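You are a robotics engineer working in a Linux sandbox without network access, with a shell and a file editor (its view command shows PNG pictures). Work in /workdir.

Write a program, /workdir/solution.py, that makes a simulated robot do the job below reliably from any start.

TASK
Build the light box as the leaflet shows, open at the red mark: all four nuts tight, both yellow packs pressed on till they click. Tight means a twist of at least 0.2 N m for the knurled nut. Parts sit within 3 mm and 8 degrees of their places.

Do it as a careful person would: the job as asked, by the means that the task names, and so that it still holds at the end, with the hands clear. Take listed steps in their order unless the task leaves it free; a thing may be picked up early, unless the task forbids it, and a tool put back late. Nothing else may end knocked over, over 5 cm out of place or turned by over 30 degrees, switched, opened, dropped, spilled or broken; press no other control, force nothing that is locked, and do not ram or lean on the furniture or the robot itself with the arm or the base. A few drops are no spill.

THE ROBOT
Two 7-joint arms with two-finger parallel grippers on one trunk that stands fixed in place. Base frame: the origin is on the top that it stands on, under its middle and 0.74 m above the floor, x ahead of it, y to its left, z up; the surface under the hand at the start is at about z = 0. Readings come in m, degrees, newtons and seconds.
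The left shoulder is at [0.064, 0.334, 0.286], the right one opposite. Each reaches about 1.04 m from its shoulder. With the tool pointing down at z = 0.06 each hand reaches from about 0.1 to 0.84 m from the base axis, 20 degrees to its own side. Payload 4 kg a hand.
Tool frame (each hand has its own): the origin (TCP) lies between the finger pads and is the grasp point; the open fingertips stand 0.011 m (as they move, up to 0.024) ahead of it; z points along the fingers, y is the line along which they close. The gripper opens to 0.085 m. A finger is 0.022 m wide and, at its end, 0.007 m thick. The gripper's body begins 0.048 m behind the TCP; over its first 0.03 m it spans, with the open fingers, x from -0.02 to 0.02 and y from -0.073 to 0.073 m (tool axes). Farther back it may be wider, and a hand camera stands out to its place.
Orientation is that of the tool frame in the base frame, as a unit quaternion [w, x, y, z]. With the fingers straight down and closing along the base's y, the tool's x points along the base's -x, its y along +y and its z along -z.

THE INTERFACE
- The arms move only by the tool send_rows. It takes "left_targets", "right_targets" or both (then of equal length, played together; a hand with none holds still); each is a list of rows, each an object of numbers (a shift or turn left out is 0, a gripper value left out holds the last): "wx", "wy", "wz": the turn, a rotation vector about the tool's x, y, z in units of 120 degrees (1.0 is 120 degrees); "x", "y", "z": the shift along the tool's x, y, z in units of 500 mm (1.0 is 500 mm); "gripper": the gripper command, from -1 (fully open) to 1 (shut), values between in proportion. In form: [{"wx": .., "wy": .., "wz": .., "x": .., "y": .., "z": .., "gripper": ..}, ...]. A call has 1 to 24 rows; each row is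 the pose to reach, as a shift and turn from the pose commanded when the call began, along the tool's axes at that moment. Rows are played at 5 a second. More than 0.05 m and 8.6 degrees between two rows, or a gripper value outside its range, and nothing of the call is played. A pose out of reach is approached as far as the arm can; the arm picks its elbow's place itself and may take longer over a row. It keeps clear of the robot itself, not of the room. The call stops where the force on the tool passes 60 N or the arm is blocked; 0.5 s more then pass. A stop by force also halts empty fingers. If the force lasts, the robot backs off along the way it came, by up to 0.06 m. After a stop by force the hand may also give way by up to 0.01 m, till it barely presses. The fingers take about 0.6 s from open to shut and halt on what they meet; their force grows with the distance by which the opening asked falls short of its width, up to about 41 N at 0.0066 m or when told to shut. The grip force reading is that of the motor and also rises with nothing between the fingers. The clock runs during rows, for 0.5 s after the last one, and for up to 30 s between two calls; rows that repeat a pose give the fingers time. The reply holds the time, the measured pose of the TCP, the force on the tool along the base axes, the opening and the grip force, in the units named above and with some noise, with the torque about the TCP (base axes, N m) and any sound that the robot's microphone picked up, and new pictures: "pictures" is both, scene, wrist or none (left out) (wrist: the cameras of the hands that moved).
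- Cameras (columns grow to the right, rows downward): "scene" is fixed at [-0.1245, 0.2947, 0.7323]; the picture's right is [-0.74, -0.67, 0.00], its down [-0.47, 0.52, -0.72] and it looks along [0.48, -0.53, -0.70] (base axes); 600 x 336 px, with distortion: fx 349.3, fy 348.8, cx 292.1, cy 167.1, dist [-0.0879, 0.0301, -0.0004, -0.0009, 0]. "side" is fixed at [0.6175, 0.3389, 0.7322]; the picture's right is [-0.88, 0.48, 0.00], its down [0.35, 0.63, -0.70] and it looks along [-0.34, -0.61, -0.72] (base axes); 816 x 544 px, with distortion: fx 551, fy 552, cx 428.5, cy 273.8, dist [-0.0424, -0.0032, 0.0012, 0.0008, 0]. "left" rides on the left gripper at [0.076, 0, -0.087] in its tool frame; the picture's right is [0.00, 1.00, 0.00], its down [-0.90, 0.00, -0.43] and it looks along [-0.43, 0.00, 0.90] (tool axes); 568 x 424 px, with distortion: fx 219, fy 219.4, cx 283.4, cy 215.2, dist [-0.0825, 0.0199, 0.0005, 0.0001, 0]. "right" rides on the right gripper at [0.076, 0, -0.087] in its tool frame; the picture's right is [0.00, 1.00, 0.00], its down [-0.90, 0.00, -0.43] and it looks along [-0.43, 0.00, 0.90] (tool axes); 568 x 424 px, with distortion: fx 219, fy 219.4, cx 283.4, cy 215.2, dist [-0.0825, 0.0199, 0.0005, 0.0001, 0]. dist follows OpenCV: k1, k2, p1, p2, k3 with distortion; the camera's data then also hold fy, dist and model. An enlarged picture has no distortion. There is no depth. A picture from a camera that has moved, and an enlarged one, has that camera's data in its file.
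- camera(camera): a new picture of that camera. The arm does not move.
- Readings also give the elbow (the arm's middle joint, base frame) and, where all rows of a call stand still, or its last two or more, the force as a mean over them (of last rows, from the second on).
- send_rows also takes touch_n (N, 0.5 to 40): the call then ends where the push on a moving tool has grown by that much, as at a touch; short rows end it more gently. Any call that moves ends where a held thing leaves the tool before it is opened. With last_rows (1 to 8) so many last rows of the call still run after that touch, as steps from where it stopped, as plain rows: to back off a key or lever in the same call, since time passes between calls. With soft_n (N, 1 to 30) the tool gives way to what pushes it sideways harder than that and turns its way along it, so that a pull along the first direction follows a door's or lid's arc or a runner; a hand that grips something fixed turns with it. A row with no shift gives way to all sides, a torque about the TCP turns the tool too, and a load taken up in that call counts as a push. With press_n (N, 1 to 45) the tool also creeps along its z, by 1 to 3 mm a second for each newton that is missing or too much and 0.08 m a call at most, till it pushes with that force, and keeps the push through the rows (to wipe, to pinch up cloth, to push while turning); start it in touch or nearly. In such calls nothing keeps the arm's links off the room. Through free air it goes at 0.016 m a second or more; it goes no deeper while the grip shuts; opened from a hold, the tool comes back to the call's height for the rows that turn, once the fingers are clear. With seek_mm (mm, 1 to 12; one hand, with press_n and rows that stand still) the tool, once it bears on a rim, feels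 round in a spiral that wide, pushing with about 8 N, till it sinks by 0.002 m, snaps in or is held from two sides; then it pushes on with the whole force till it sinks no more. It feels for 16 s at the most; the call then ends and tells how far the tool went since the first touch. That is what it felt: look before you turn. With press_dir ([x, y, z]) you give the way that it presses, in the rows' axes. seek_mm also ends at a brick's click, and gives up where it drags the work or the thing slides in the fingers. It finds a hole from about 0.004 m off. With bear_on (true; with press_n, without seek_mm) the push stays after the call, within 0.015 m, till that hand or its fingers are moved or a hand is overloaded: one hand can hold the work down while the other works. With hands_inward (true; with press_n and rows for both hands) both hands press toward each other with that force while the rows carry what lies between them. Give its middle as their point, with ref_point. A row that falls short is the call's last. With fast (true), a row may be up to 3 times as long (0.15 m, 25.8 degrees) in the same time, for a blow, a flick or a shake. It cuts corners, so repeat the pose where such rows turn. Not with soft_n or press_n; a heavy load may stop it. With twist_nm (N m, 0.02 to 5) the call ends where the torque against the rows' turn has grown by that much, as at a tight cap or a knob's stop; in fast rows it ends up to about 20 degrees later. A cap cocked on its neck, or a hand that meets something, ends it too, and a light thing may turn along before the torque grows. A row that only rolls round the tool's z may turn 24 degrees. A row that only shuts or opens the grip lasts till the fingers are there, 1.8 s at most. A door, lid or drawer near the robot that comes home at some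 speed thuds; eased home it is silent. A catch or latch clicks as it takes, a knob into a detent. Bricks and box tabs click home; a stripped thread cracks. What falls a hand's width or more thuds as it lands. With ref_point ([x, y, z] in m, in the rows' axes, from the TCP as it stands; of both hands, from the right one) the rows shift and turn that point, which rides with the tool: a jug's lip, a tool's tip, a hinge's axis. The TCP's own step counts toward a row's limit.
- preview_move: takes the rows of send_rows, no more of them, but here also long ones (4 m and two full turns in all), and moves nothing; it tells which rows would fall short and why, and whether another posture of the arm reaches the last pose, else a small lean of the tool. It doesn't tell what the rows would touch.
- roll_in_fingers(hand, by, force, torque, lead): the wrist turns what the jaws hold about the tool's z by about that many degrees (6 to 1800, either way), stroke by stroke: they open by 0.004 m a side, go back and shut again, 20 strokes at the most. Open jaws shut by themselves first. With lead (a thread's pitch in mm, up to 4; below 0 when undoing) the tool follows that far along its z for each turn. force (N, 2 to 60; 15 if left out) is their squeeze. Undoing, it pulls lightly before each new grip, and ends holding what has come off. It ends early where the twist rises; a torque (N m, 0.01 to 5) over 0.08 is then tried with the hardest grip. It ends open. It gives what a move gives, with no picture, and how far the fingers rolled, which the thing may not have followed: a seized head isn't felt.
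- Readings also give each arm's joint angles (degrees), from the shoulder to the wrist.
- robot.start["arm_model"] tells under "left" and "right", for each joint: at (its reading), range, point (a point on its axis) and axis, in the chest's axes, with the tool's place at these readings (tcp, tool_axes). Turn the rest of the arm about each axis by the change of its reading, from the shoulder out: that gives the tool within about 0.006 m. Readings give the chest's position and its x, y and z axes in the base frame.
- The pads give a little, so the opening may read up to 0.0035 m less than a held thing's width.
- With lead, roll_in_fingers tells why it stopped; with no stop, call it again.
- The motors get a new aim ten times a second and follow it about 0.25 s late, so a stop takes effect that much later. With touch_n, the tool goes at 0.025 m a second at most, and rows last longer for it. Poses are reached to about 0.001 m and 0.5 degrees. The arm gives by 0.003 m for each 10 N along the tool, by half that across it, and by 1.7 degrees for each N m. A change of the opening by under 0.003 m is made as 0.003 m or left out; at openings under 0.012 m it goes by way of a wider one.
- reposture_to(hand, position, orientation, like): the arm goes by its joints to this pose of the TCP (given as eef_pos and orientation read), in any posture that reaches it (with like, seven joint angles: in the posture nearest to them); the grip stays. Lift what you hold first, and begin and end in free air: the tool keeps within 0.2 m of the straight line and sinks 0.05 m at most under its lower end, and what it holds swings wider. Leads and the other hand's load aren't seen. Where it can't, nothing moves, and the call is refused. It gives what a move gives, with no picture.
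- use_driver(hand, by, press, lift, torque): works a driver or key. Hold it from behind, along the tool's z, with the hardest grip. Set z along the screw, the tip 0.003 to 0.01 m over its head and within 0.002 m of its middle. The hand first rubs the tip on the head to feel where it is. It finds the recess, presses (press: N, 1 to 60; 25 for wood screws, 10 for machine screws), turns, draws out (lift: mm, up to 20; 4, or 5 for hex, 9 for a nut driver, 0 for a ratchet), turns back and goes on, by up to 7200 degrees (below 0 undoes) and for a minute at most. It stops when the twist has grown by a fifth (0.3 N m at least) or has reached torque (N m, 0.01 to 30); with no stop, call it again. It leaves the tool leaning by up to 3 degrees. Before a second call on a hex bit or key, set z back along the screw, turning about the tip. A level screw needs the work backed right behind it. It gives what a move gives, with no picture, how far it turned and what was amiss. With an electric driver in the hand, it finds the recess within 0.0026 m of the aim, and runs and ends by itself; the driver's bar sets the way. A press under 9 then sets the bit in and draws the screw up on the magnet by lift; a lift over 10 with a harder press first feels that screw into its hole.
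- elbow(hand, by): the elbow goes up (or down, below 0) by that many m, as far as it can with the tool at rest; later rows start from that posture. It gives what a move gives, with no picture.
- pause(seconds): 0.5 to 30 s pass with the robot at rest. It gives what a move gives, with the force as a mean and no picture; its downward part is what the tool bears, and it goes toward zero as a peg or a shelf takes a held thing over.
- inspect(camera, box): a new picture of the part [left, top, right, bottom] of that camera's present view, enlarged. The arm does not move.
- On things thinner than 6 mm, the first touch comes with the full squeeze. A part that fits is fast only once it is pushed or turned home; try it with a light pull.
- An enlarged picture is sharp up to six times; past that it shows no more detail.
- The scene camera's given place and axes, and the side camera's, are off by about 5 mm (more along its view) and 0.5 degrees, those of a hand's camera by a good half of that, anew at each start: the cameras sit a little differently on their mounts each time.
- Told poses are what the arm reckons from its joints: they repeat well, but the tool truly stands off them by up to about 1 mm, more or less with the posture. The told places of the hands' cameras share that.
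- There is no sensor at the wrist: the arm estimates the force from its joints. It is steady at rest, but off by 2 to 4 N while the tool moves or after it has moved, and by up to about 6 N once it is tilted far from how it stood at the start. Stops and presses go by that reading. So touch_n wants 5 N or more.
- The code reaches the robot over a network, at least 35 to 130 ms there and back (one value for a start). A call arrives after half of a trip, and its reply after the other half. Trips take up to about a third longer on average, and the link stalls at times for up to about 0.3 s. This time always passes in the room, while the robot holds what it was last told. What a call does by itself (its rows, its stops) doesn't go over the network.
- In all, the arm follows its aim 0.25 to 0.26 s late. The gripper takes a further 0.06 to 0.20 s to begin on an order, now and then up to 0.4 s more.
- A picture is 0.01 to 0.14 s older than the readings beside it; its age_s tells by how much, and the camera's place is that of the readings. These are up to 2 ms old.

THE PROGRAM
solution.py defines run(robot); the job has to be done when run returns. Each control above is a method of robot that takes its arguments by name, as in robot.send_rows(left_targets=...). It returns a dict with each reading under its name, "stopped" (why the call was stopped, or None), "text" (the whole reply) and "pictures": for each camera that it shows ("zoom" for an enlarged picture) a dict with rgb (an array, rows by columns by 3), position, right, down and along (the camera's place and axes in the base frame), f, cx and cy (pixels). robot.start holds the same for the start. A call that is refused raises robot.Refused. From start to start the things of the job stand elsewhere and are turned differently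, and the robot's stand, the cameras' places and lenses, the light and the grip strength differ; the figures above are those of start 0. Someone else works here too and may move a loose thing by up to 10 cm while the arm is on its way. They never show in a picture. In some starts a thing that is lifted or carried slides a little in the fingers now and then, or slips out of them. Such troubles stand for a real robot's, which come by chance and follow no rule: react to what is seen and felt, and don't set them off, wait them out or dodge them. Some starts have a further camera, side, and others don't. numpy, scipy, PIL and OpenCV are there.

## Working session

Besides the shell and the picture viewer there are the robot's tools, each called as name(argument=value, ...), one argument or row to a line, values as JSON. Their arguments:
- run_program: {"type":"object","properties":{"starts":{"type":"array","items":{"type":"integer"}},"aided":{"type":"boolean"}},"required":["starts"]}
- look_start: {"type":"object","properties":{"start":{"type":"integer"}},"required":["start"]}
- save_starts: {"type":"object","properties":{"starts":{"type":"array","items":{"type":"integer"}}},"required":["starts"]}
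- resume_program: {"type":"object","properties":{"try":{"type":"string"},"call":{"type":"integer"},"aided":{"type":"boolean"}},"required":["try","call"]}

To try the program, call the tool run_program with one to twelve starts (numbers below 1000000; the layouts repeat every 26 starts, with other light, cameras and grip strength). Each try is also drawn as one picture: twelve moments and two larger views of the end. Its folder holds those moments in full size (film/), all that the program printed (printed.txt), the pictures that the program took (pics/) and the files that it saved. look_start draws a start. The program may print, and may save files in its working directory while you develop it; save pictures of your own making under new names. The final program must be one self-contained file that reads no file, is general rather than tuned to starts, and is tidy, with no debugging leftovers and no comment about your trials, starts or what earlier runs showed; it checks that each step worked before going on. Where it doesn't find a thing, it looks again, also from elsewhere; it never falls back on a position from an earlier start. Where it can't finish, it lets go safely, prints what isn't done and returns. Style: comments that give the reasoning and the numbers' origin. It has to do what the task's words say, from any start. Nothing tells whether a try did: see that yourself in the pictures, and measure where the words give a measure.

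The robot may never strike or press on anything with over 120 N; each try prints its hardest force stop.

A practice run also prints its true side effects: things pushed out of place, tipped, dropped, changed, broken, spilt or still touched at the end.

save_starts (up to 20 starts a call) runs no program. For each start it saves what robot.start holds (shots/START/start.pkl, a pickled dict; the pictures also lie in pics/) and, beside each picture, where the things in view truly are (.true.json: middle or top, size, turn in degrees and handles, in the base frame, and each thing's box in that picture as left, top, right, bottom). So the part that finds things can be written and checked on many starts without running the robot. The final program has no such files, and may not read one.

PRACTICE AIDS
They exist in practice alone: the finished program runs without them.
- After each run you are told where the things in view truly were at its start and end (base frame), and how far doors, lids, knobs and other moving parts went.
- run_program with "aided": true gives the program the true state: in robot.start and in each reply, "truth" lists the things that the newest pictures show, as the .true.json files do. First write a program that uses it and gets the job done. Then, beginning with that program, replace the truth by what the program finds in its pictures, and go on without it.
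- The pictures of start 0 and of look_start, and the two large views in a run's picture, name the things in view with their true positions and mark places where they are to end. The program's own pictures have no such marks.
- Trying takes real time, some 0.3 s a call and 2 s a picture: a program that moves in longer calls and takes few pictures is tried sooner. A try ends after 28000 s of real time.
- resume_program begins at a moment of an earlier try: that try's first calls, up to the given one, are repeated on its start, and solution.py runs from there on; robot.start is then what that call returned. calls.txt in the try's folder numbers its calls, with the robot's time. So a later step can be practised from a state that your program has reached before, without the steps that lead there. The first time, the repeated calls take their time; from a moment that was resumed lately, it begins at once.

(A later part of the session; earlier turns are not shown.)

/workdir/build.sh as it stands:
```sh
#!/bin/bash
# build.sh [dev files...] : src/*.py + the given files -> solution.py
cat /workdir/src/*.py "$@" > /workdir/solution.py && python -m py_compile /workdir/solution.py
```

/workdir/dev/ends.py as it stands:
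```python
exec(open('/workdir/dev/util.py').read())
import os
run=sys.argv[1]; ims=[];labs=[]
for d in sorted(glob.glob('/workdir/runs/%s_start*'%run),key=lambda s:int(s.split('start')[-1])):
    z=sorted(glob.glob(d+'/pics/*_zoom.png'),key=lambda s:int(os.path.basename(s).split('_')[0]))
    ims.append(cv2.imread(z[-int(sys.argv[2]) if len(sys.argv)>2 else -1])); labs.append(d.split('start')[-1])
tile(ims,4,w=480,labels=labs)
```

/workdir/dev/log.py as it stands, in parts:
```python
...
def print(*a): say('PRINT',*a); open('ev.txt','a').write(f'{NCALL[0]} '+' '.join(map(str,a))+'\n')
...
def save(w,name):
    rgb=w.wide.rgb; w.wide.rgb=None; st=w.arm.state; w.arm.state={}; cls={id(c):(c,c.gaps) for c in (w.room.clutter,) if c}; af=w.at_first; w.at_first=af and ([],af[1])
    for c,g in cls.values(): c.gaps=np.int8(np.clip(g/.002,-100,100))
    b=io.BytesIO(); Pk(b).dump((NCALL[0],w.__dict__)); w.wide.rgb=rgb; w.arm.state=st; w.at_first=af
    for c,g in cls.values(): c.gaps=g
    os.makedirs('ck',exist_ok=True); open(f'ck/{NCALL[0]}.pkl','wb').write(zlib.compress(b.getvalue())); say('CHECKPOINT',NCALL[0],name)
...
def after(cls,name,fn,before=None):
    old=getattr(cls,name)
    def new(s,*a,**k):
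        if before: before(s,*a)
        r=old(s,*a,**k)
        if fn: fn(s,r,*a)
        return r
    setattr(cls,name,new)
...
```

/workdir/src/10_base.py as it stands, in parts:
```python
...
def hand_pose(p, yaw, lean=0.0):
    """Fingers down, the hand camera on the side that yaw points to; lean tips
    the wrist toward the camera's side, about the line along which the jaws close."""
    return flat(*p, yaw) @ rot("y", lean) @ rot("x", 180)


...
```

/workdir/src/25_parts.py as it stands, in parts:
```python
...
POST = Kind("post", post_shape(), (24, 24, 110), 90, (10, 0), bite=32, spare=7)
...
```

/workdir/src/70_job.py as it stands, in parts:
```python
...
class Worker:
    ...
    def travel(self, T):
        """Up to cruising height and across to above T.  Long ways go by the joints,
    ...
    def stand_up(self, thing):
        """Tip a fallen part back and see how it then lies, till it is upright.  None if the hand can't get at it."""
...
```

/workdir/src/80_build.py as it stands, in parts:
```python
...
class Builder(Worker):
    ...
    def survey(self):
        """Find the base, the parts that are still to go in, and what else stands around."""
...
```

run_program(
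  starts=[56,62,63,64,65,66,67,68,69,70,71,72],
  aided=true,
)

```text
start 56: the program ran to its end; ended at 1932 s after 631 calls; force stops 0; side effects: none; picture: runs/049_start56/film.png
truly, at the start (base frame, m): light box base middle [0.358, -0.296, 0.078], turned -87.0 degrees; grooved post middle [0.431, -0.448, 0.065], turned -75.0 degrees; grooved post middle [0.449, -0.516, 0.065], turned -75.0 degrees; grooved post middle [0.369, -0.465, 0.065], turned -75.0 degrees; grooved post middle [0.388, -0.533, 0.065], turned -75.0 degrees; diffuser panel middle [0.36, -0.064, 0.059], turned -79.0 degrees; diffuser panel middle [0.399, -0.057, 0.059], turned -79.0 degrees; backdrop panel middle [0.438, -0.049, 0.059], turned -79.0 degrees; sample puck middle [0.307, -0.627, 0.012], turned 115.0 degrees; top rail middle [0.191, 0.002, 0.016], turned -130.0 degrees; light bar middle [0.164, -0.272, 0.02], turned -79.0 degrees; top rail middle [0.234, -0.033, 0.016], turned -130.0 degrees; light bar middle [0.217, -0.261, 0.02], turned -79.0 degrees; knurled nut middle [0.058, -0.481, 0.008], turned 103.0 degrees; knurled nut middle [0.175, -0.424, 0.008], turned -73.0 degrees; knurled nut middle [0.239, -0.433, 0.008], turned -107.0 degrees
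truly, at the end (base frame, m): light box base middle [0.357, -0.296, 0.078], turned -87.0 degrees; grooved post middle [0.417, -0.203, 0.069], turned 2.0 degrees; grooved post middle [0.297, -0.389, 0.069], turned -87.0 degrees; grooved post middle [0.288, -0.21, 0.069], turned -87.0 degrees; grooved post middle [0.427, -0.383, 0.069], turned 4.0 degrees; diffuser panel middle [0.352, -0.207, 0.068], turned -177.0 degrees; diffuser panel middle [0.362, -0.386, 0.068], turned -177.0 degrees; backdrop panel middle [0.421, -0.293, 0.068], turned -87.0 degrees; sample puck middle [0.358, -0.297, 0.02], turned 12.0 degrees; top rail middle [0.353, -0.207, 0.128], turned -177.0 degrees; light bar middle [0.423, -0.294, 0.14], turned -87.0 degrees; top rail middle [0.362, -0.386, 0.128], turned -177.0 degrees; light bar middle [0.293, -0.3, 0.14], turned -87.0 degrees; knurled nut middle [0.418, -0.203, 0.152], turned -149.0 degrees; knurled nut middle [0.427, -0.383, 0.152], turned -143.0 degrees; knurled nut middle [0.297, -0.389, 0.152], turned -116.0 degrees
left 0 calls 629 t 1931.6 events 3

start 62: the program ran to its end; ended at 1792 s after 585 calls; force stops 0; side effects: none; picture: runs/049_start62/film.png
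truly, at the start (base frame, m): light box base middle [0.426, -0.014, 0.078], turned -93.0 degrees; grooved post middle [0.494, -0.184, 0.065], turned -92.0 degrees; grooved post middle [0.491, -0.254, 0.065], turned -92.0 degrees; grooved post middle [0.43, -0.181, 0.065], turned -92.0 degrees; grooved post middle [0.428, -0.251, 0.065], turned -92.0 degrees; diffuser panel middle [0.386, 0.237, 0.059], turned -87.0 degrees; diffuser panel middle [0.426, 0.239, 0.059], turned -87.0 degrees; backdrop panel middle [0.466, 0.241, 0.059], turned -87.0 degrees; sample puck middle [0.048, -0.204, 0.012], turned -53.0 degrees; top rail middle [0.262, 0.211, 0.016], turned -81.0 degrees; light bar middle [0.237, 0.015, 0.02], turned -103.0 degrees; top rail middle [0.317, 0.22, 0.016], turned -81.0 degrees; light bar middle [0.151, 0.065, 0.008], turned -97.0 degrees; knurled nut middle [0.142, -0.079, 0.008], turned 28.0 degrees; knurled nut middle [0.251, -0.318, 0.008], turned -17.0 degrees; knurled nut middle [0.358, -0.281, 0.008], turned 132.0 degrees
truly, at the end (base frame, m): light box base middle [0.426, -0.014, 0.078], turned -93.0 degrees; grooved post middle [0.496, 0.073, 0.069], turned -93.0 degrees; grooved post middle [0.365, 0.079, 0.069], turned -3.0 degrees; grooved post middle [0.487, -0.107, 0.069], turned -3.0 degrees; grooved post middle [0.357, -0.101, 0.069], turned -93.0 degrees; diffuser panel middle [0.431, 0.076, 0.068], turned 177.0 degrees; diffuser panel middle [0.423, -0.104, 0.068], turned 177.0 degrees; backdrop panel middle [0.492, -0.017, 0.068], turned -93.0 degrees; sample puck middle [0.427, -0.014, 0.02], turned -11.0 degrees; top rail middle [0.422, -0.104, 0.128], turned 178.0 degrees; light bar middle [0.492, -0.017, 0.14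], turned -93.0 degrees; top rail middle [0.431, 0.076, 0.128], turned 177.0 degrees; light bar middle [0.362, -0.01, 0.14], turned -93.0 degrees; knurled nut middle [0.366, 0.079, 0.152], turned 77.0 degrees; knurled nut middle [0.487, -0.107, 0.152], turned 44.0 degrees; knurled nut middle [0.495, 0.073, 0.152], turned 176.0 degrees
left 0 calls 583 t 1791.6 events 4

start 63: the program ran to its end; ended at 1816 s after 586 calls; force stops 0; side effects: none; picture: runs/049_start63/film.png
truly, at the start (base frame, m): light box base middle [0.418, -0.223, 0.078], turned -91.0 degrees; grooved post middle [0.499, -0.382, 0.065], turned -98.0 degrees; grooved post middle [0.489, -0.451, 0.065], turned -98.0 degrees; grooved post middle [0.436, -0.373, 0.065], turned -98.0 degrees; grooved post middle [0.426, -0.442, 0.065], turned -98.0 degrees; diffuser panel middle [0.416, 0.03, 0.059], turned -88.0 degrees; diffuser panel middle [0.456, 0.031, 0.059], turned -88.0 degrees; backdrop panel middle [0.496, 0.033, 0.059], turned -88.0 degrees; sample puck middle [0.17, -0.356, 0.012], turned 94.0 degrees; top rail middle [0.269, 0.048, 0.016], turned -83.0 degrees; light bar middle [0.244, -0.205, 0.02], turned -87.0 degrees; top rail middle [0.325, 0.055, 0.016], turned -83.0 degrees; light bar middle [0.297, -0.202, 0.02], turned -87.0 degrees; knurled nut middle [0.323, -0.545, 0.008], turned -94.0 degrees; knurled nut middle [0.089, -0.468, 0.008], turned 24.0 degrees; knurled nut middle [0.254, -0.385, 0.008], turned -71.0 degrees
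truly, at the end (base frame, m): light box base middle [0.418, -0.224, 0.078], turned -91.0 degrees; grooved post middle [0.484, -0.135, 0.069], turned 89.0 degrees; grooved post middle [0.352, -0.313, 0.069], turned -91.0 degrees; grooved post middle [0.354, -0.133, 0.069], turned -91.0 degrees; grooved post middle [0.482, -0.314, 0.069], turned -91.0 degrees; diffuser panel middle [0.419, -0.134, 0.068], turned 180.0 degrees; diffuser panel middle [0.417, -0.314, 0.068], turned 179.0 degrees; backdrop panel middle [0.483, -0.225, 0.068], turned -91.0 degrees; sample puck middle [0.418, -0.224, 0.02], turned -161.0 degrees; top rail middle [0.417, -0.314, 0.128], turned 180.0 degrees; light bar middle [0.353, -0.224, 0.14], turned -90.0 degrees; top rail middle [0.419, -0.133, 0.128], turned 179.0 degrees; light bar middle [0.483, -0.225, 0.14], turned -91.0 degrees; knurled nut middle [0.352, -0.313, 0.152], turned 0.0 degrees; knurled nut middle [0.484, -0.134, 0.152], turned 101.0 degrees; knurled nut middle [0.482, -0.314, 0.152], turned 7.0 degrees
left 0 calls 584 t 1816.1 events 3

start 64: the program ran to its end; ended at 1932 s after 612 calls; force stops 0; side effects: none; picture: runs/049_start64/film.png
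truly, at the start (base frame, m): light box base middle [0.408, -0.311, 0.078], turned -90.0 degrees; grooved post middle [0.471, -0.523, 0.065], turned -89.0 degrees; grooved post middle [0.472, -0.593, 0.065], turned -89.0 degrees; grooved post middle [0.407, -0.524, 0.065], turned -89.0 degrees; grooved post middle [0.408, -0.594, 0.065], turned -89.0 degrees; diffuser panel middle [0.405, -0.086, 0.059], turned -79.0 degrees; diffuser panel middle [0.444, -0.079, 0.059], turned -79.0 degrees; backdrop panel middle [0.484, -0.071, 0.059], turned -79.0 degrees; sample puck middle [0.3, -0.683, 0.012], turned -41.0 degrees; top rail middle [0.213, -0.117, 0.016], turned -59.0 degrees; light bar middle [0.232, -0.311, 0.02], turned -89.0 degrees; top rail middle [0.261, -0.087, 0.016], turned -59.0 degrees; light bar middle [0.225, -0.463, 0.008], turned 1.0 degrees; knurled nut middle [0.237, -0.519, 0.008], turned -43.0 degrees; knurled nut middle [0.112, -0.52, 0.008], turned -49.0 degrees; knurled nut middle [0.306, -0.507, 0.008], turned -79.0 degrees
truly, at the end (base frame, m): light box base middle [0.408, -0.312, 0.078], turned -90.0 degrees; grooved post middle [0.344, -0.221, 0.069], turned -91.0 degrees; grooved post middle [0.472, -0.402, 0.069], turned -91.0 degrees; grooved post middle [0.342, -0.401, 0.069], turned -91.0 degrees; grooved post middle [0.474, -0.222, 0.069], turned -90.0 degrees; diffuser panel middle [0.408, -0.222, 0.068], turned 179.0 degrees; diffuser panel middle [0.407, -0.401, 0.068], turned 180.0 degrees; backdrop panel middle [0.474, -0.312, 0.068], turned -90.0 degrees; sample puck middle [0.408, -0.312, 0.02], turned -101.0 degrees; top rail middle [0.408, -0.402, 0.128], turned 180.0 degrees; light bar middle [0.343, -0.311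, 0.14], turned -91.0 degrees; top rail middle [0.409, -0.222, 0.128], turned 179.0 degrees; light bar middle [0.473, -0.312, 0.14], turned 89.0 degrees; knurled nut middle [0.343, -0.221, 0.152], turned 64.0 degrees; knurled nut middle [0.473, -0.222, 0.152], turned 179.0 degrees; knurled nut middle [0.472, -0.402, 0.152], turned -169.0 degrees
left 0 calls 610 t 1931.8 events 5

start 65: the program ran to its end; ended at 1823 s after 582 calls; force stops 0; side effects: none; picture: runs/049_start65/film.png
truly, at the start (base frame, m): light box base middle [0.42, -0.22, 0.078], turned -77.0 degrees; grooved post middle [0.483, -0.427, 0.065], turned -100.0 degrees; grooved post middle [0.47, -0.496, 0.065], turned -100.0 degrees; grooved post middle [0.42, -0.415, 0.065], turned -100.0 degrees; grooved post middle [0.407, -0.484, 0.065], turned -100.0 degrees; diffuser panel middle [0.416, 0.037, 0.059], turned -87.0 degrees; diffuser panel middle [0.456, 0.039, 0.059], turned -87.0 degrees; backdrop panel middle [0.495, 0.042, 0.059], turned -87.0 degrees; sample puck middle [0.137, -0.193, 0.012], turned 98.0 degrees; top rail middle [0.155, -0.049, 0.016], turned -67.0 degrees; light bar middle [0.23, -0.23, 0.02], turned -90.0 degrees; top rail middle [0.207, -0.027, 0.016], turned -67.0 degrees; light bar middle [0.162, -0.387, 0.008], turned -85.0 degrees; knurled nut middle [0.23, -0.427, 0.008], turned -79.0 degrees; knurled nut middle [0.225, -0.544, 0.008], turned 121.0 degrees; knurled nut middle [0.285, -0.384, 0.008], turned -39.0 degrees
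truly, at the end (base frame, m): light box base middle [0.421, -0.221, 0.078], turned -77.0 degrees; grooved post middle [0.378, -0.323, 0.069], turned -77.0 degrees; grooved post middle [0.504, -0.294, 0.069], turned -77.0 degrees; grooved post middle [0.337, -0.148, 0.069], turned -77.0 degrees; grooved post middle [0.464, -0.118, 0.069], turned -77.0 degrees; diffuser panel middle [0.401, -0.133, 0.068], turned -167.0 degrees; diffuser panel middle [0.442, -0.308, 0.068], turned -167.0 degrees; backdrop panel middle [0.485, -0.206, 0.068], turned -77.0 degrees; sample puck middle [0.421, -0.22, 0.02], turned 81.0 degrees; top rail middle [0.401, -0.132, 0.128], turned 13.0 degrees; light bar middle [0.484, -0.206, 0.14], turned -77.0 degrees; top rail middle [0.442, -0.309, 0.128], turned -167.0 degrees; light bar middle [0.357, -0.235, 0.14], turned 103.0 degrees; knurled nut middle [0.464, -0.118, 0.152], turned 32.0 degrees; knurled nut middle [0.377, -0.323, 0.152], turned 51.0 degrees; knurled nut middle [0.504, -0.294, 0.152], turned -123.0 degrees
left 0 calls 580 t 1822.4 events 3

start 66: the program ran to its end; ended at 1858 s after 603 calls; force stops 0; side effects: none; picture: runs/049_start66/film.png
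truly, at the start (base frame, m): light box base middle [0.414, -0.224, 0.078], turned -99.0 degrees; grooved post middle [0.491, -0.418, 0.065], turned -109.0 degrees; grooved post middle [0.469, -0.485, 0.065], turned -109.0 degrees; grooved post middle [0.431, -0.398, 0.065], turned -109.0 degrees; grooved post middle [0.408, -0.464, 0.065], turned -109.0 degrees; diffuser panel middle [0.363, 0.022, 0.059], turned -87.0 degrees; diffuser panel middle [0.403, 0.024, 0.059], turned -87.0 degrees; backdrop panel middle [0.443, 0.026, 0.059], turned -87.0 degrees; sample puck middle [0.328, -0.558, 0.012], turned 108.0 degrees; top rail middle [0.201, -0.001, 0.016], turned -87.0 degrees; light bar middle [0.16, -0.255, 0.008], turned -89.0 degrees; top rail middle [0.257, 0.002, 0.016], turned -87.0 degrees; light bar middle [0.275, -0.218, 0.02], turned -90.0 degrees; knurled nut middle [0.228, -0.374, 0.008], turned -18.0 degrees; knurled nut middle [0.253, -0.564, 0.008], turned 64.0 degrees; knurled nut middle [0.285, -0.384, 0.008], turned -115.0 degrees
truly, at the end (base frame, m): light box base middle [0.414, -0.224, 0.078], turned -99.0 degrees; grooved post middle [0.465, -0.324, 0.069], turned -99.0 degrees; grooved post middle [0.364, -0.125, 0.069], turned -97.0 degrees; grooved post middle [0.492, -0.145, 0.069], turned -99.0 degrees; grooved post middle [0.336, -0.303, 0.069], turned -100.0 degrees; diffuser panel middle [0.428, -0.135, 0.068], turned 171.0 degrees; diffuser panel middle [0.4, -0.314, 0.068], turned 171.0 degrees; backdrop panel middle [0.479, -0.234, 0.068], turned -99.0 degrees; sample puck middle [0.414, -0.224, 0.02], turned 134.0 degrees; top rail middle [0.428, -0.136, 0.128], turned 171.0 degrees; light bar middle [0.35, -0.215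, 0.14], turned -99.0 degrees; top rail middle [0.4, -0.314, 0.128], turned 171.0 degrees; light bar middle [0.478, -0.234, 0.14], turned -99.0 degrees; knurled nut middle [0.492, -0.145, 0.152], turned 51.0 degrees; knurled nut middle [0.464, -0.323, 0.152], turned 89.0 degrees; knurled nut middle [0.336, -0.303, 0.152], turned -18.0 degrees
left 0 calls 601 t 1857.6 events 7

start 67: the program ran to its end; ended at 1804 s after 598 calls; force stops 0; side effects: none; picture: runs/049_start67/film.png
truly, at the start (base frame, m): light box base middle [0.411, -0.05, 0.078], turned -95.0 degrees; grooved post middle [0.471, -0.205, 0.065], turned -80.0 degrees; grooved post middle [0.484, -0.274, 0.065], turned -80.0 degrees; grooved post middle [0.408, -0.217, 0.065], turned -80.0 degrees; grooved post middle [0.421, -0.286, 0.065], turned -80.0 degrees; diffuser panel middle [0.393, 0.245, 0.059], turned -79.0 degrees; diffuser panel middle [0.432, 0.252, 0.059], turned -79.0 degrees; backdrop panel middle [0.472, 0.26, 0.059], turned -79.0 degrees; sample puck middle [0.15, -0.122, 0.012], turned -171.0 degrees; top rail middle [0.188, 0.192, 0.016], turned -105.0 degrees; light bar middle [0.218, -0.069, 0.02], turned -89.0 degrees; top rail middle [0.242, 0.177, 0.016], turned -105.0 degrees; light bar middle [0.272, -0.068, 0.02], turned -89.0 degrees; knurled nut middle [0.077, -0.105, 0.008], turned 71.0 degrees; knurled nut middle [0.076, -0.224, 0.008], turned 47.0 degrees; knurled nut middle [0.263, -0.222, 0.008], turned 85.0 degrees
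truly, at the end (base frame, m): light box base middle [0.411, -0.05, 0.078], turned -96.0 degrees; grooved post middle [0.484, 0.033, 0.069], turned -96.0 degrees; grooved post middle [0.355, 0.047, 0.069], turned -6.0 degrees; grooved post middle [0.466, -0.146, 0.069], turned -96.0 degrees; grooved post middle [0.337, -0.133, 0.069], turned -96.0 degrees; diffuser panel middle [0.42, 0.04, 0.068], turned 174.0 degrees; diffuser panel middle [0.401, -0.139, 0.068], turned 174.0 degrees; backdrop panel middle [0.476, -0.056, 0.068], turned -96.0 degrees; sample puck middle [0.411, -0.05, 0.02], turned 153.0 degrees; top rail middle [0.402, -0.139, 0.128], turned 174.0 degrees; light bar middle [0.476, -0.057, 0.14], turned -96.0 degrees; top rail middle [0.42, 0.04, 0.128], turned 174.0 degrees; light bar middle [0.346, -0.044, 0.14], turned -96.0 degrees; knurled nut middle [0.485, 0.033, 0.152], turned -37.0 degrees; knurled nut middle [0.467, -0.146, 0.152], turned 30.0 degrees; knurled nut middle [0.337, -0.133, 0.152], turned 127.0 degrees
left 0 calls 596 t 1803.7 events 3

start 68: the program ran to its end; ended at 2254 s after 756 calls; force stops 0; side effects: none; picture: runs/049_start68/film.png
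truly, at the start (base frame, m): light box base middle [0.403, -0.009, 0.078], turned -92.0 degrees; grooved post middle [0.485, -0.25, 0.065], turned -93.0 degrees; grooved post middle [0.481, -0.319, 0.065], turned -93.0 degrees; grooved post middle [0.422, -0.246, 0.065], turned -93.0 degrees; grooved post middle [0.417, -0.316, 0.065], turned -93.0 degrees; diffuser panel middle [0.398, 0.258, 0.059], turned -96.0 degrees; diffuser panel middle [0.437, 0.254, 0.059], turned -96.0 degrees; backdrop panel middle [0.477, 0.25, 0.059], turned -96.0 degrees; sample puck middle [0.555, -0.352, 0.012], turned 65.0 degrees; top rail middle [0.271, 0.199, 0.016], turned -95.0 degrees; light bar middle [0.195, 0.008, 0.02], turned -101.0 degrees; top rail middle [0.327, 0.194, 0.016], turned -95.0 degrees; light bar middle [0.248, -0.002, 0.02], turned -101.0 degrees; knurled nut middle [0.228, -0.269, 0.008], turned -160.0 degrees; knurled nut middle [0.05, -0.177, 0.008], turned 64.0 degrees; knurled nut middle [0.301, -0.197, 0.008], turned -113.0 degrees
truly, at the end (base frame, m): light box base middle [0.403, -0.009, 0.078], turned -92.0 degrees; grooved post middle [0.464, -0.102, 0.069], turned -93.0 degrees; grooved post middle [0.341, 0.084, 0.069], turned -2.0 degrees; grooved post middle [0.472, 0.079, 0.069], turned -2.0 degrees; grooved post middle [0.334, -0.096, 0.069], turned -94.0 degrees; diffuser panel middle [0.407, 0.082, 0.068], turned 178.0 degrees; diffuser panel middle [0.398, -0.099, 0.068], turned 178.0 degrees; backdrop panel middle [0.468, -0.012, 0.068], turned 88.0 degrees; sample puck middle [0.402, -0.008, 0.02], turned 20.0 degrees; top rail middle [0.399, -0.099, 0.128], turned 178.0 degrees; light bar middle [0.468, -0.011, 0.14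], turned -93.0 degrees; top rail middle [0.407, 0.081, 0.128], turned 178.0 degrees; light bar middle [0.338, -0.006, 0.14], turned -93.0 degrees; knurled nut middle [0.464, -0.102, 0.152], turned 103.0 degrees; knurled nut middle [0.471, 0.078, 0.152], turned 79.0 degrees; knurled nut middle [0.342, 0.084, 0.152], turned -96.0 degrees
left 0 calls 754 t 2253.5 events 11

start 69: the program ran to its end; ended at 1713 s after 541 calls; force stops 0; side effects: none; picture: runs/049_start69/film.png
truly, at the start (base frame, m): light box base middle [0.441, -0.058, 0.078], turned -89.0 degrees; grooved post middle [0.487, -0.213, 0.065], turned -92.0 degrees; grooved post middle [0.485, -0.283, 0.065], turned -92.0 degrees; grooved post middle [0.423, -0.211, 0.065], turned -92.0 degrees; grooved post middle [0.421, -0.281, 0.065], turned -92.0 degrees; diffuser panel middle [0.388, 0.195, 0.059], turned -74.0 degrees; diffuser panel middle [0.426, 0.206, 0.059], turned -74.0 degrees; backdrop panel middle [0.465, 0.217, 0.059], turned -74.0 degrees; sample puck middle [0.491, -0.355, 0.012], turned 163.0 degrees; top rail middle [0.236, 0.186, 0.016], turned -111.0 degrees; light bar middle [0.216, -0.046, 0.02], turned -89.0 degrees; top rail middle [0.288, 0.166, 0.016], turned -111.0 degrees; light bar middle [0.161, -0.008, 0.008], turned -93.0 degrees; knurled nut middle [0.282, -0.161, 0.008], turned -91.0 degrees; knurled nut middle [0.192, -0.223, 0.008], turned -78.0 degrees; knurled nut middle [0.371, -0.278, 0.008], turned 7.0 degrees
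truly, at the end (base frame, m): light box base middle [0.441, -0.058, 0.078], turned -90.0 degrees; grooved post middle [0.506, -0.148, 0.069], turned -90.0 degrees; grooved post middle [0.375, 0.032, 0.069], turned 1.0 degrees; grooved post middle [0.505, 0.032, 0.069], turned 90.0 degrees; grooved post middle [0.376, -0.148, 0.069], turned -90.0 degrees; diffuser panel middle [0.44, 0.032, 0.068], turned -180.0 degrees; diffuser panel middle [0.44, -0.148, 0.068], turned -180.0 degrees; backdrop panel middle [0.506, -0.057, 0.068], turned 90.0 degrees; sample puck middle [0.441, -0.058, 0.02], turned 133.0 degrees; top rail middle [0.441, -0.148, 0.128], turned -180.0 degrees; light bar middle [0.506, -0.057, 0.14], turned -90.0 degrees; top rail middle [0.44, 0.032, 0.128], turned -180.0 degrees; light bar middle [0.377, -0.059, 0.14], turned -90.0 degrees; knurled nut middle [0.376, -0.148, 0.152], turned -102.0 degrees; knurled nut middle [0.506, -0.148, 0.152], turned -60.0 degrees; knurled nut middle [0.375, 0.032, 0.152], turned 56.0 degrees
left 0 calls 539 t 1712.4 events 1

start 70: the program ran to its end; ended at 1805 s after 587 calls; force stops 0; side effects: none; picture: runs/049_start70/film.png
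truly, at the start (base frame, m): light box base middle [0.419, -0.02, 0.078], turned -99.0 degrees; grooved post middle [0.503, -0.195, 0.065], turned -89.0 degrees; grooved post middle [0.504, -0.265, 0.065], turned -89.0 degrees; grooved post middle [0.439, -0.196, 0.065], turned -89.0 degrees; grooved post middle [0.44, -0.266, 0.065], turned -89.0 degrees; diffuser panel middle [0.365, 0.23, 0.059], turned -89.0 degrees; diffuser panel middle [0.405, 0.231, 0.059], turned -89.0 degrees; backdrop panel middle [0.445, 0.232, 0.059], turned -89.0 degrees; sample puck middle [0.424, -0.355, 0.012], turned -35.0 degrees; top rail middle [0.159, 0.202, 0.016], turned -110.0 degrees; light bar middle [0.186, -0.017, 0.02], turned -103.0 degrees; top rail middle [0.211, 0.183, 0.016], turned -110.0 degrees; light bar middle [0.238, -0.03, 0.02], turned -103.0 degrees; knurled nut middle [0.135, -0.174, 0.008], turned -123.0 degrees; knurled nut middle [0.242, -0.185, 0.008], turned -53.0 degrees; knurled nut middle [0.341, -0.273, 0.008], turned -73.0 degrees
truly, at the end (base frame, m): light box base middle [0.419, -0.02, 0.078], turned -99.0 degrees; grooved post middle [0.499, 0.058, 0.069], turned 171.0 degrees; grooved post middle [0.37, 0.08, 0.069], turned -9.0 degrees; grooved post middle [0.469, -0.119, 0.069], turned 170.0 degrees; grooved post middle [0.341, -0.098, 0.069], turned -9.0 degrees; diffuser panel middle [0.435, 0.069, 0.068], turned 171.0 degrees; diffuser panel middle [0.405, -0.108, 0.068], turned 171.0 degrees; backdrop panel middle [0.484, -0.031, 0.068], turned 81.0 degrees; sample puck middle [0.42, -0.02, 0.02], turned -73.0 degrees; top rail middle [0.435, 0.069, 0.128], turned 170.0 degrees; light bar middle [0.484, -0.031, 0.14],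 turned -100.0 degrees; top rail middle [0.405, -0.109, 0.128], turned 171.0 degrees; light bar middle [0.356, -0.009, 0.14], turned -99.0 degrees; knurled nut middle [0.498, 0.058, 0.152], turned -127.0 degrees; knurled nut middle [0.341, -0.098, 0.152], turned -50.0 degrees; knurled nut middle [0.37, 0.079, 0.152], turned -36.0 degrees
left 0 calls 585 t 1804.5 events 3

start 71: the program ran to its end; ended at 1667 s after 537 calls; force stops 0; side effects: none; picture: runs/049_start71/film.png
truly, at the start (base frame, m): light box base middle [0.422, -0.038, 0.078], turned -97.0 degrees; grooved post middle [0.48, -0.252, 0.065], turned -79.0 degrees; grooved post middle [0.494, -0.321, 0.065], turned -79.0 degrees; grooved post middle [0.417, -0.265, 0.065], turned -79.0 degrees; grooved post middle [0.431, -0.333, 0.065], turned -79.0 degrees; diffuser panel middle [0.408, 0.188, 0.059], turned -90.0 degrees; diffuser panel middle [0.448, 0.188, 0.059], turned -90.0 degrees; backdrop panel middle [0.488, 0.188, 0.059], turned -90.0 degrees; sample puck middle [0.141, -0.098, 0.012], turned 149.0 degrees; top rail middle [0.244, 0.197, 0.016], turned -65.0 degrees; light bar middle [0.22, -0.01, 0.02], turned -81.0 degrees; top rail middle [0.295, 0.221, 0.016], turned -65.0 degrees; light bar middle [0.273, -0.001, 0.02], turned -81.0 degrees; knurled nut middle [0.203, -0.205, 0.008], turned 165.0 degrees; knurled nut middle [0.133, -0.254, 0.008], turned 45.0 degrees; knurled nut middle [0.259, -0.203, 0.008], turned -163.0 degrees
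truly, at the end (base frame, m): light box base middle [0.423, -0.038, 0.078], turned -97.0 degrees; grooved post middle [0.348, -0.119, 0.069], turned -97.0 degrees; grooved post middle [0.476, -0.135, 0.069], turned -97.0 degrees; grooved post middle [0.37, 0.06, 0.069], turned -7.0 degrees; grooved post middle [0.499, 0.044, 0.069], turned -7.0 degrees; diffuser panel middle [0.434, 0.052, 0.068], turned 173.0 degrees; diffuser panel middle [0.412, -0.127, 0.068], turned 173.0 degrees; backdrop panel middle [0.488, -0.045, 0.068], turned -97.0 degrees; sample puck middle [0.423, -0.038, 0.02], turned 157.0 degrees; top rail middle [0.412, -0.127, 0.128], turned 173.0 degrees; light bar middle [0.487, -0.046, 0.14], turned -97.0 degrees; top rail middle [0.435, 0.052, 0.128], turned 173.0 degrees; light bar middle [0.359, -0.029, 0.14], turned -97.0 degrees; knurled nut middle [0.476, -0.135, 0.152], turned -179.0 degrees; knurled nut middle [0.499, 0.044, 0.152], turned 68.0 degrees; knurled nut middle [0.347, -0.119, 0.152], turned -126.0 degrees
left 0 calls 535 t 1666.7 events 1

start 72: the program ran to its end; ended at 1802 s after 572 calls; force stops 0; side effects: none; picture: runs/049_start72/film.png
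truly, at the start (base frame, m): light box base middle [0.403, -0.178, 0.078], turned -89.0 degrees; grooved post middle [0.488, -0.363, 0.065], turned -102.0 degrees; grooved post middle [0.473, -0.432, 0.065], turned -102.0 degrees; grooved post middle [0.425, -0.35, 0.065], turned -102.0 degrees; grooved post middle [0.41, -0.418, 0.065], turned -102.0 degrees; diffuser panel middle [0.371, 0.079, 0.059], turned -83.0 degrees; diffuser panel middle [0.411, 0.084, 0.059], turned -83.0 degrees; backdrop panel middle [0.451, 0.089, 0.059], turned -83.0 degrees; sample puck middle [0.475, -0.521, 0.012], turned 71.0 degrees; top rail middle [0.24, 0.087, 0.016], turned -80.0 degrees; light bar middle [0.23, -0.18, 0.02], turned -90.0 degrees; top rail middle [0.295, 0.096, 0.016], turned -80.0 degrees; light bar middle [0.171, 0.0, 0.008], turned -89.0 degrees; knurled nut middle [0.144, -0.202, 0.008], turned 176.0 degrees; knurled nut middle [0.139, -0.396, 0.008], turned 59.0 degrees; knurled nut middle [0.277, -0.322, 0.008], turned -5.0 degrees
truly, at the end (base frame, m): light box base middle [0.403, -0.179, 0.078], turned -89.0 degrees; grooved post middle [0.47, -0.267, 0.069], turned -89.0 degrees; grooved post middle [0.336, -0.09, 0.069], turned -89.0 degrees; grooved post middle [0.466, -0.087, 0.069], turned -89.0 degrees; grooved post middle [0.34, -0.271, 0.069], turned -89.0 degrees; diffuser panel middle [0.401, -0.089, 0.068], turned -179.0 degrees; diffuser panel middle [0.405, -0.269, 0.068], turned -179.0 degrees; backdrop panel middle [0.468, -0.178, 0.068], turned -89.0 degrees; sample puck middle [0.403, -0.179, 0.02], turned 57.0 degrees; top rail middle [0.405, -0.269, 0.128], turned -179.0 degrees; light bar middle [0.469, -0.178, 0.14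], turned -89.0 degrees; top rail middle [0.401, -0.089, 0.128], turned -179.0 degrees; light bar middle [0.338, -0.179, 0.14], turned -89.0 degrees; knurled nut middle [0.34, -0.27, 0.152], turned 179.0 degrees; knurled nut middle [0.466, -0.087, 0.152], turned 157.0 degrees; knurled nut middle [0.47, -0.267, 0.152], turned 137.0 degrees
left 0 calls 570 t 1801.8 events 3
```

```bash
cd /workdir; ./build.sh; for d in runs/049_*; do echo "== $d"; grep -v '^   ' $d/ev.txt | tr '\n' ';'; echo; done; python3 dev/ends.py 049
```

```text
== runs/049_start56
30 puck: the puck isn't where it was;629 the light box is built;
== runs/049_start62
436 nut: no nut is in sight that the hand can get at;583 the light box is built;
== runs/049_start63
188 diffuser: the part slipped out of the jaws;584 the light box is built;
== runs/049_start64
454 nut: the nut isn't where it was;488 nut: the part slipped out of the jaws;610 the light box is built;
== runs/049_start65
525 pack: the pack isn't where it was;580 the light box is built;
== runs/049_start66
35 puck: the hand was stopped on its way up;37 puck: the part slipped out of the jaws;273 rail: the part slipped out of the jaws;601 the light box is built;
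== runs/049_start67
119 post: the part slipped out of the jaws;596 the light box is built;
== runs/049_start68
35 puck: the jaws didn't close on the puck;465 nut: the part slipped out of the jaws;514 nut: the jaws didn't close on the nut;754 the light box is built;
== runs/049_start69
539 the light box is built;
== runs/049_start70
31 puck: the puck isn't where it was;585 the light box is built;
== runs/049_start71
535 the light box is built;
== runs/049_start72
265 rail: the part slipped out of the jaws;570 the light box is built;
```

```bash
cd /workdir; cat dev/cl.sh; dev/cl.sh 049_start66 28 39 | cut -c1-260; echo; dev/cl.sh 049_start68 24 36 | cut -c1-240; echo; dev/cl.sh 049_start68 500 515 | cut -c1-240; cat runs/049_start68/ev.txt runs/049_start62/ev.txt; grep SURVEY runs/049_start62/log.txt | cut -c1-900
```

```text
#!/bin/bash
# cl.sh RUN FROM TO : log lines between two call numbers
awk -v a=$2 -v b=$3 '{ if ($1 ~ /^[0-9]+$/) n=$1; if (n>=a && n<=b) print }' /workdir/runs/$1/log.txt | sed -e 's/right joints allow[^|]*|//' -e 's/left_mean[^|]*| right_mean[^|]*|//' -e 's/stopped in row \([0-9]*\) (right hand): the force on the tool changed.*; the/TOUCH \1/' | cut -c1-${4:-170}
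28 send 1  t 91.8 p 329.1 -557.5 220.1 F [2.1, 1.9, -0.2] w 64.1 0.1  
29 send 8 touch_n=12 t 98.1 p 328.2 -557.5 75.7 F [0.9, 0.7, 0.3] w 64.1 0.1  
  FIT 5 measure pic 30 q 0.96 n 89 (0.2 -0.4 0.0 0.0 0.0 0.0)
31 send 3 touch_n=8 t 99.8 p 328.6 -557.9 50.8 F [0.2, -2.3, 1.1] w 64.1 0.1  
32 send 6 touch_n=8 t 101.6 p 329.1 -557.8 30.8 F [0.8, 1.8, 1.2] w 64.1 0.1  
33 send 1 grip 1.00 t 103.1 p 328.9 -557.7 30.9 F [1.0, 1.8, 1.0] w 49.9 40.2  
34 send 4  t 104.5 p 328.8 -557.6 61.5 F [1.4, 1.5, -1.2] w 49.9 40.5  
35 send 11  t 106.4 p 329.2 -557.6 166.7 F [0.8, 1.6, -1.3] w 27.3 2.9 stopped in row 8 (right hand): the held thing left the tool; the commanded pose is now the 
PRINT puck: the hand was stopped on its way up
36 send 4  t 107.8 p 329.1 -557.7 226.4 F [-0.3, 0.1, -0.1] w 0.0 30.1  
37 send 1 grip -0.41 t 109.1 p 329.1 -557.7 226.1 F [-0.1, 0.0, 0.2] w 60.3 0.1  
PRINT puck: the part slipped out of the jaws
38 repo 0  t 110.3 p 329.1 -557.7 226.1 F [0.0, 0.0, -0.1] w 60.3 0.0  
39 repo 0  t 112.5 p 430.4 -476.8 350.2 F [0.1, -0.5, -1.7] w 60.3 0.1  

24 repo 0  t 55.1 p 399.9 -1.3 218.8 F [0.3, -1.0, -0.5] w 85.3 0.0  
  FIT 3 calibrate pic 25 q 0.97 n 116 (12.6 4.6 0.2 0.0 0.0 -0.0)
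SURVEY base [401.8 -8.9 0.0 -92.3°] wall -0.444 mount (4.4 -2.2 -0.6 -0.0 0.2 0.1) post[480.6 -318.6 10.0 86.2°] post[484.8 -248.9 10.0 86.4°] post[421.1 -245.1 10.0 86.7
CHECKPOINT 25 STEP 0 puck
  PLAN puck (554.5 -350.6 12.0) cost 4.1
TAKE puck [554.5 -350.6 0.0 15.0°] lean 6 at (1.4 0.0 31.0) turn 0 0
26 send 1 grip -0.51 t 81.2 p 399.8 -1.3 218.6 F [0.2, -1.1, -0.5] w 64.5 0.1  
27 repo 0  t 87.9 p 555.5 -350.8 219.6 F [1.0, 0.3, 0.9] w 64.0 0.0  
  FIT 4 measure pic 28 q 0.80 n 89 (-0.4 -0.8 0.0 0.0 0.0 0.0)
29 send 1  t 89.0 p 555.1 -351.5 219.4 F [1.1, 0.0, 0.6] w 64.0 0.1  
30 send 8 touch_n=12 t 95.3 p 554.8 -351.6 75.9 F [-0.7, -0.2, -0.5] w 64.0 0.0  
  FIT 5 measure pic 31 q 0.88 n 89 (0.4 -0.2 0.0 0.0 0.0 0.0)
32 send 3 touch_n=8 t 97.0 p 555.8 -351.2 51.0 F [-0.5, -0.5, 0.0] w 64.0 0.1  
33 send 6 touch_n=8 t 98.8 p 556.0 -351.3 30.9 F [-0.4, -0.2, -0.2] w 64.5 0.1  
34 send 1 grip 1.00 t 100.6 p 555.9 -351.3 31.0 F [-0.4, -0.2, 0.0] w 0.0 34.8  
35 send 1 grip -0.51 t 101.9 p 555.9 -351.4 30.9 F [-0.4, -0.3, 0.0] w 64.0 0.1  
PRINT puck: the jaws didn't close on the puck
36 repo 0  t 103.1 p 555.9 -351.4 30.9 F [-0.4, -0.2, -0.1] w 64.0 0.1  

500 send 9 touch_n=12 t 1327.5 p 314.3 -340.0 50.3 F [1.2, 0.8, 0.8] w 26.7 43.6  
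501 send 15 touch_n=6 t 1331.1 p 314.8 -340.0 26.8 F [1.6, 0.4, 0.0] w 26.7 44.0 TOUCH 15 
502 send 1 grip 0.20 t 1332.5 p 314.7 -340.0 26.8 F [1.7, 0.3, -0.3] w 33.5 0.0  
503 send 4  t 1333.8 p 314.9 -339.8 56.8 F [0.3, 0.4, -0.6] w 34.0 0.1  
504 send 11  t 1336.6 p 315.1 -340.9 220.2 F [-0.1, 0.7, 0.5] w 34.0 0.0  
RELAY nut/2 nut/2 30 True
  PLAN nut/2 (310.0 -340.0 8.0) cost 9.2
TAKE nut/2 [310.0 -340.0 0.0 102.7°] lean 48 at (14.7 0.0 26.6) turn 0 0
505 send 1 grip 0.20 t 1342.6 p 315.2 -340.9 220.2 F [-0.1, 0.6, 0.4] w 34.0 0.0  
506 repo 0  t 1345.6 p 306.9 -326.0 219.7 F [2.0, 0.8, -1.8] w 34.0 0.0  
  FIT 178 measure pic 507 q 0.70 n 162 (0.7 -0.5 0.0 0.0 0.0 0.0)
508 send 1  t 1346.5 p 307.2 -325.0 219.5 F [1.5, 1.2, -1.5] w 34.0 0.2  
509 send 8 touch_n=12 t 1353.1 p 307.0 -325.5 69.6 F [1.9, -0.4, -0.4] w 33.5 0.2  
  FIT 179 measure pic 510 q 0.65 n 153 (0.2 0.2 0.0 0.0 0.0 0.0)
511 send 3 touch_n=8 t 1354.8 p 306.4 -324.6 45.0 F [1.5, 0.7, -0.5] w 34.0 0.1  
512 send 5 touch_n=8 t 1356.3 p 306.6 -324.3 26.8 F [1.3, 1.5, -0.8] w 33.5 0.1  
513 send 1 grip 1.00 t 1357.5 p 306.7 -323.6 28.0 F [1.8, 3.4, 2.3] w 0.0 35.1  
514 send 1 grip 0.20 t 1358.5 p 306.4 -324.8 26.9 F [2.6, 1.2, -0.1] w 34.0 0.0  
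PRINT nut: the jaws didn't close on the nut
515 repo 0  t 1359.3 p 306.5 -324.6 27.0 F [2.7, 1.2, -0.1] w 34.0 0.1  
35 puck: the jaws didn't close on the puck
   exam 12 puck q 0.76 (630.3 -390.4 14.0) tilt 0 TRUE-EST (0.7 -0.6 -2.0) tilt 0
465 nut: the part slipped out of the jaws
   odd knurled nut tilt 180 [0.245, -0.223, 0.008]
   exam 166 nut/2 q 0.83 (243.7 -223.2 7.9) tilt 2 TRUE-EST (1.3 0.2 0.1) tilt 180
514 nut: the jaws didn't close on the nut
   odd knurled nut tilt 180 [0.313, -0.354, 0.008]
   exam 187 nut/2 q 0.86 (311.7 -353.3 7.8) tilt 1 TRUE-EST (1.3 -0.7 0.2) tilt 180
   exam 199 nut/1 q 0.67 (217.3 -110.4 13.1) tilt 2 TRUE-EST (0.7 0.4 -0.1) tilt 90
   exam 212 nut q 0.92 (168.7 13.5 8.5) tilt 0 TRUE-EST (0.3 -0.5 -0.5) tilt 0
754 the light box is built
436 nut: no nut is in sight that the hand can get at
   exam 148 nut/1 q 0.39 (621.4 -132.5 13.0) tilt 5 
   exam 158 nut q 0.91 (358.7 -281.1 8.5) tilt 0 TRUE-EST (-0.7 0.1 -0.5) tilt 0
583 the light box is built
SURVEY base [426.3 -14.1 0.0 -92.7°] wall -0.444 mount (-1.1 0.8 -8.0 -0.2 0.1 0.1) post[428.2 -250.9 10.0 87.9°] post[494.8 -183.6 10.0 88.3°] post[492.2 -253.6 10.0 87.8°] post[431.0 -181.1 10.0 88.7°] backdrop[468.8 241.6 5.1 93.0°] diffuser[429.8 239.6 5.0 93.2°] diffuser[389.3 237.4 5.0 93.0°] rail[319.0 220.0 12.0 99.1°] rail[263.5 211.4 12.0 98.9°] light bar[237.8 15.4 12.0 76.9°] light bar[152.3 65.9 0.0 83.0°] puck[49.0 -203.0 0.0 0.0°] pack[217.0 -385.8 0.0 2.6°] pack[245.5 -129.3 0.0 55.9°] nut[162.0 -158.5 0.0 0.0°] nut[144.0 -78.1 0.0 0.0°] nut[253.1 -316.5 0.0 0.0°]
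SURVEY base [427.0 -14.1 0.0 -92.8°] wall -0.444 mount (-1.1 0.8 -8.0 -0.2 0.1 0.1) pack[217.0 -385.8 0.0 2.6°] pack[245.5 -129.3 0.0 55.9°] nut[358.7 -281.0 0.0 -0.0°]
```

```bash
cd /workdir; grep -h "left the tool" runs/0[34]*/log.txt | sed -e 's/.* w \([0-9.]*\) .*/\1/' | sort -n | tr '\n' ' '; echo; for f in $(grep -l "left the tool" runs/0[34]*/log.txt); do grep -A2 "left the tool" $f | grep -c "slipped out" | tr '\n' '/'; grep -c "left the tool" $f | tr '\n' ' '; done; echo; grep CHECKPOINT runs/049_start56/log.txt | head -4; grep TAKE runs/049_start56/log.txt | head -4; cat src/20_shapes.py | head -60
```

```text
0.0 0.0 0.0 0.0 0.0 0.0 0.0 0.0 0.0 0.0 0.0 0.0 0.0 0.0 0.0 0.0 0.0 0.0 0.0 0.0 0.0 0.0 0.0 0.0 0.0 0.0 0.0 0.0 0.0 0.0 0.0 0.0 0.0 0.0 0.0 0.0 0.0 0.0 0.0 0.0 0.0 0.0 0.0 0.0 0.0 0.0 0.0 0.0 0.0 0.0 0.0 0.0 0.0 0.0 0.0 0.0 0.0 0.0 0.0 0.0 0.0 0.0 0.0 0.0 0.0 0.0 0.0 0.0 0.0 0.0 0.0 0.0 0.0 0.0 0.0 0.8 2.4 5.6 5.6 5.7 5.8 7.2 7.2 9.2 15.2 15.7 17.3 27.1 27.3 30.7 35.3 
2/2 1/1 2/2 1/2 1/1 2/2 2/2 1/1 2/2 3/3 2/2 4/4 2/2 1/1 3/3 1/1 2/3 1/1 1/1 2/2 1/1 2/3 3/3 1/1 1/1 1/1 3/3 2/2 1/1 2/2 2/3 7/7 1/1 3/3 1/1 4/4 2/2 3/3 3/3 1/1 1/1 1/1 1/2 1/1 1/1 1/1 
CHECKPOINT 24 STEP 0 puck
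CHECKPOINT 51 STEP 0 puck
CHECKPOINT 75 STEP 1 post
CHECKPOINT 100 STEP 2 post
TAKE puck [307.8 -626.7 0.0 75.0°] lean 12 at (2.7 0.0 31.8) turn 0 0
TAKE puck [391.6 -656.7 0.0 120.0°] lean 18 at (4.0 0.0 32.3) turn 0 0
TAKE post [369.5 -465.1 10.0 15.6°] lean -0 at (0.0 0.0 101.9) turn 0 0
TAKE post [449.9 -515.2 10.0 15.3°] lean -0 at (0.0 0.0 101.9) turn 0 0


# ---------------------------------------------------------------- shapes

def rectangle(lx, ly, x=0.0, y=0.0):
    return np.array([(-1, -1), (1, -1), (1, 1), (-1, 1)]) * [lx / 2, ly / 2] + [x, y]


def circle(diameter, x=0.0, y=0.0, n=24):
    a = np.arange(n) * 2 * np.pi / n
    return np.c_[np.cos(a), np.sin(a)] * diameter / 2 + [x, y]


class Solid:
    """An upright convex prism; it hides what is behind it and must not be run into."""

    def __init__(self, outline, z0, z1):
        side = np.roll(outline, -1, 0) - outline
        out = unit(np.c_[side[:, 1], -side[:, 0], np.zeros(len(side))])
        self.normals = np.vstack([out, UP, -UP])
        self.offsets = np.r_[(out[:, :2] * outline).sum(1), z1, -z0]
        self.corners = np.array([(x, y, z) for x, y in outline for z in (z0, z1)])

    def moved(self, T):
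        new = copy(self)
        new.normals, new.corners = self.normals @ T[:3, :3].T, apply(T, self.corners)
        new.offsets = self.offsets + new.normals @ T[:3, 3]
        return new

    def distance(self, P):
        beyond = P @ self.normals.T - self.offsets
        side, end = beyond[..., :-2].max(-1), beyond[..., -2:].max(-1)
        return np.where((side > 0) & (end > 0), np.hypot(side, end), np.maximum(side, end))

    def hides(self, eye, P, grow):
        start = self.normals @ eye - self.offsets - grow
        rate = (P - eye) @ self.normals.T
        t = -start / np.where(np.abs(rate) < 1e-9, 1e-9, rate)
        enter = np.where(rate < 0, t, -np.inf).max(1)
        leave = np.where(rate >= 0, t, np.inf).min(1)
        return (enter < leave) & (enter < 1) & (leave > 0)


class Shape:
    """A part as solids and as points along its edges, each with the edge's
    direction and the normals of the two faces that meet there.  The origin is
    the middle of the underside, x runs along the length."""

    def __init__(self, solids=()):
        self.solids = list(solids)
        self.points = np.zeros((0, 4, 3))

    def moved(self, T):
        new = Shape(solid.moved(T) for solid in self.solids)
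        new.points = self.points @ T[:3, :3].T
        new.points[:, 0] += T[:3, 3]
        return new

    def edge(self, a, b, face1, face2, step):
        a, b = np.array(a, float), np.array(b, float)
```

```bash
cd /workdir; python3 - <<'E'
import glob,re
for f in sorted(glob.glob('runs/0[34]*/log.txt')):
    L=open(f).read().split('\n')
    for i,l in enumerate(L):
        if 'left the tool' in l and not any('slipped out' in x for x in L[i+1:i+3]):
            print(f); [print('   ',x[:150]) for x in L[i-1:i+4]]
E
cat > dev/x22.py <<'E'

after(Worker,'draw_out',None,lambda w:save(w,'DRAW'))
def main(w):
    w.arm.aim=w.arm.pose; w.todo=w.todo[:3]
    w.survey()
    t=[t for t in w.room.loose if t.kind is POST.stances[1]][0]
    w.stand_up(t); w.travel(hand_pose([0.35, -0.02, 0.35], 0))
E
python3 - > /tmp/resume.py <<'E'
import base64
print("\nRESUME=%r"%base64.b64encode(open('/workdir/runs/049_start56/ck/100.pkl','rb').read()).decode())
E
./build.sh dev/log.py /tmp/resume.py dev/x22.py
```

```text
runs/032_start16/log.txt
    386 repo 0  t 969.3 p 427.4 56.3 349.6 F [0.6, -0.9, -18.0] w 5.6 43.9  
    388 repo 0  t 970.3 p 424.8 60.3 365.5 F [0.0, 3.1, -1.1] w 0.0 32.8 stopped (right hand): the held thing left the tool; the commanded pose is now the
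    PRINT post: the arm was stopped on its way
    389 repo 0  t 971.4 p 426.4 58.2 364.2 F [1.3, 0.7, 0.6] w 0.0 32.4  
    390 repo 0  t 974.9 p 457.6 -269.8 350.3 F [1.5, -0.5, 0.5] w 0.0 32.2  
runs/036_start4/log.txt
    792 send 4  t 2348.9 p 46.4 -582.2 60.0 F [-1.8, -1.8, -1.2] w 49.9 40.3  
    793 send 11  t 2351.9 p 47.4 -581.9 224.5 F [-1.3, -2.1, -0.7] w 30.7 2.2 stopped in row 11 (right hand): the held thing left the tool; the commanded 
    PRINT pack: the hand was stopped on its way up
    794 send 1  t 2352.7 p 47.5 -581.9 224.2 F [-1.5, -1.6, -0.4] w 0.0 33.0  
    795 send 1 grip -0.41 t 2354.1 p 47.5 -581.9 224.2 F [-1.5, -1.7, -0.5] w 60.0 0.0  
runs/037_start15/log.txt
    40 send 1  t 99.2 p 412.2 -48.8 225.8 F [-0.3, 0.0, 2.5] w 50.2 40.8  
    41 send 9 touch_n=12 t 103.5 p 412.8 -49.1 127.8 F [0.5, 0.6, 1.4] w 35.3 1.9 stopped in row 6 (right hand): the held thing left the tool; the command
    PRINT puck: the puck met something above its place
    42 send 7  t 105.5 p 412.3 -49.4 225.8 F [0.0, 2.2, 0.0] w 0.0 29.0  
    43 send 1 grip -0.41 t 106.8 p 412.2 -49.5 225.9 F [0.3, 2.2, 0.0] w 60.0 0.1  
runs/040_start23/log.txt
    1129 repo 0  t 3372.0 p 350.6 -337.9 224.2 F [1.3, 0.4, 0.1] w 49.9 49.4  
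    1130 send 9 touch_n=12 t 3373.9 p 351.2 -337.6 187.1 F [1.0, 0.7, -0.5] w 27.1 1.6 stopped in row 2 (right hand): the held thing left the tool; the co
    1131 send 24 touch_n=6 t 3379.4 p 350.8 -338.3 139.6 F [-0.2, 0.9, -0.9] w 0.0 38.5  
    1132 send 1 grip -0.41 t 3380.6 p 351.0 -337.8 139.7 F [0.2, 1.2, -1.0] w 60.5 0.1  
    PRINT pack: the part slipped out of the jaws
runs/049_start66/log.txt
    34 send 4  t 104.5 p 328.8 -557.6 61.5 F [1.4, 1.5, -1.2] w 49.9 40.5  
    35 send 11  t 106.4 p 329.2 -557.6 166.7 F [0.8, 1.6, -1.3] w 27.3 2.9 stopped in row 8 (right hand): the held thing left the tool; the commanded pose
    PRINT puck: the hand was stopped on its way up
    36 send 4  t 107.8 p 329.1 -557.7 226.4 F [-0.3, 0.1, -0.1] w 0.0 30.1  
    37 send 1 grip -0.41 t 109.1 p 329.1 -557.7 226.1 F [-0.1, 0.0, 0.2] w 60.3 0.1  
```

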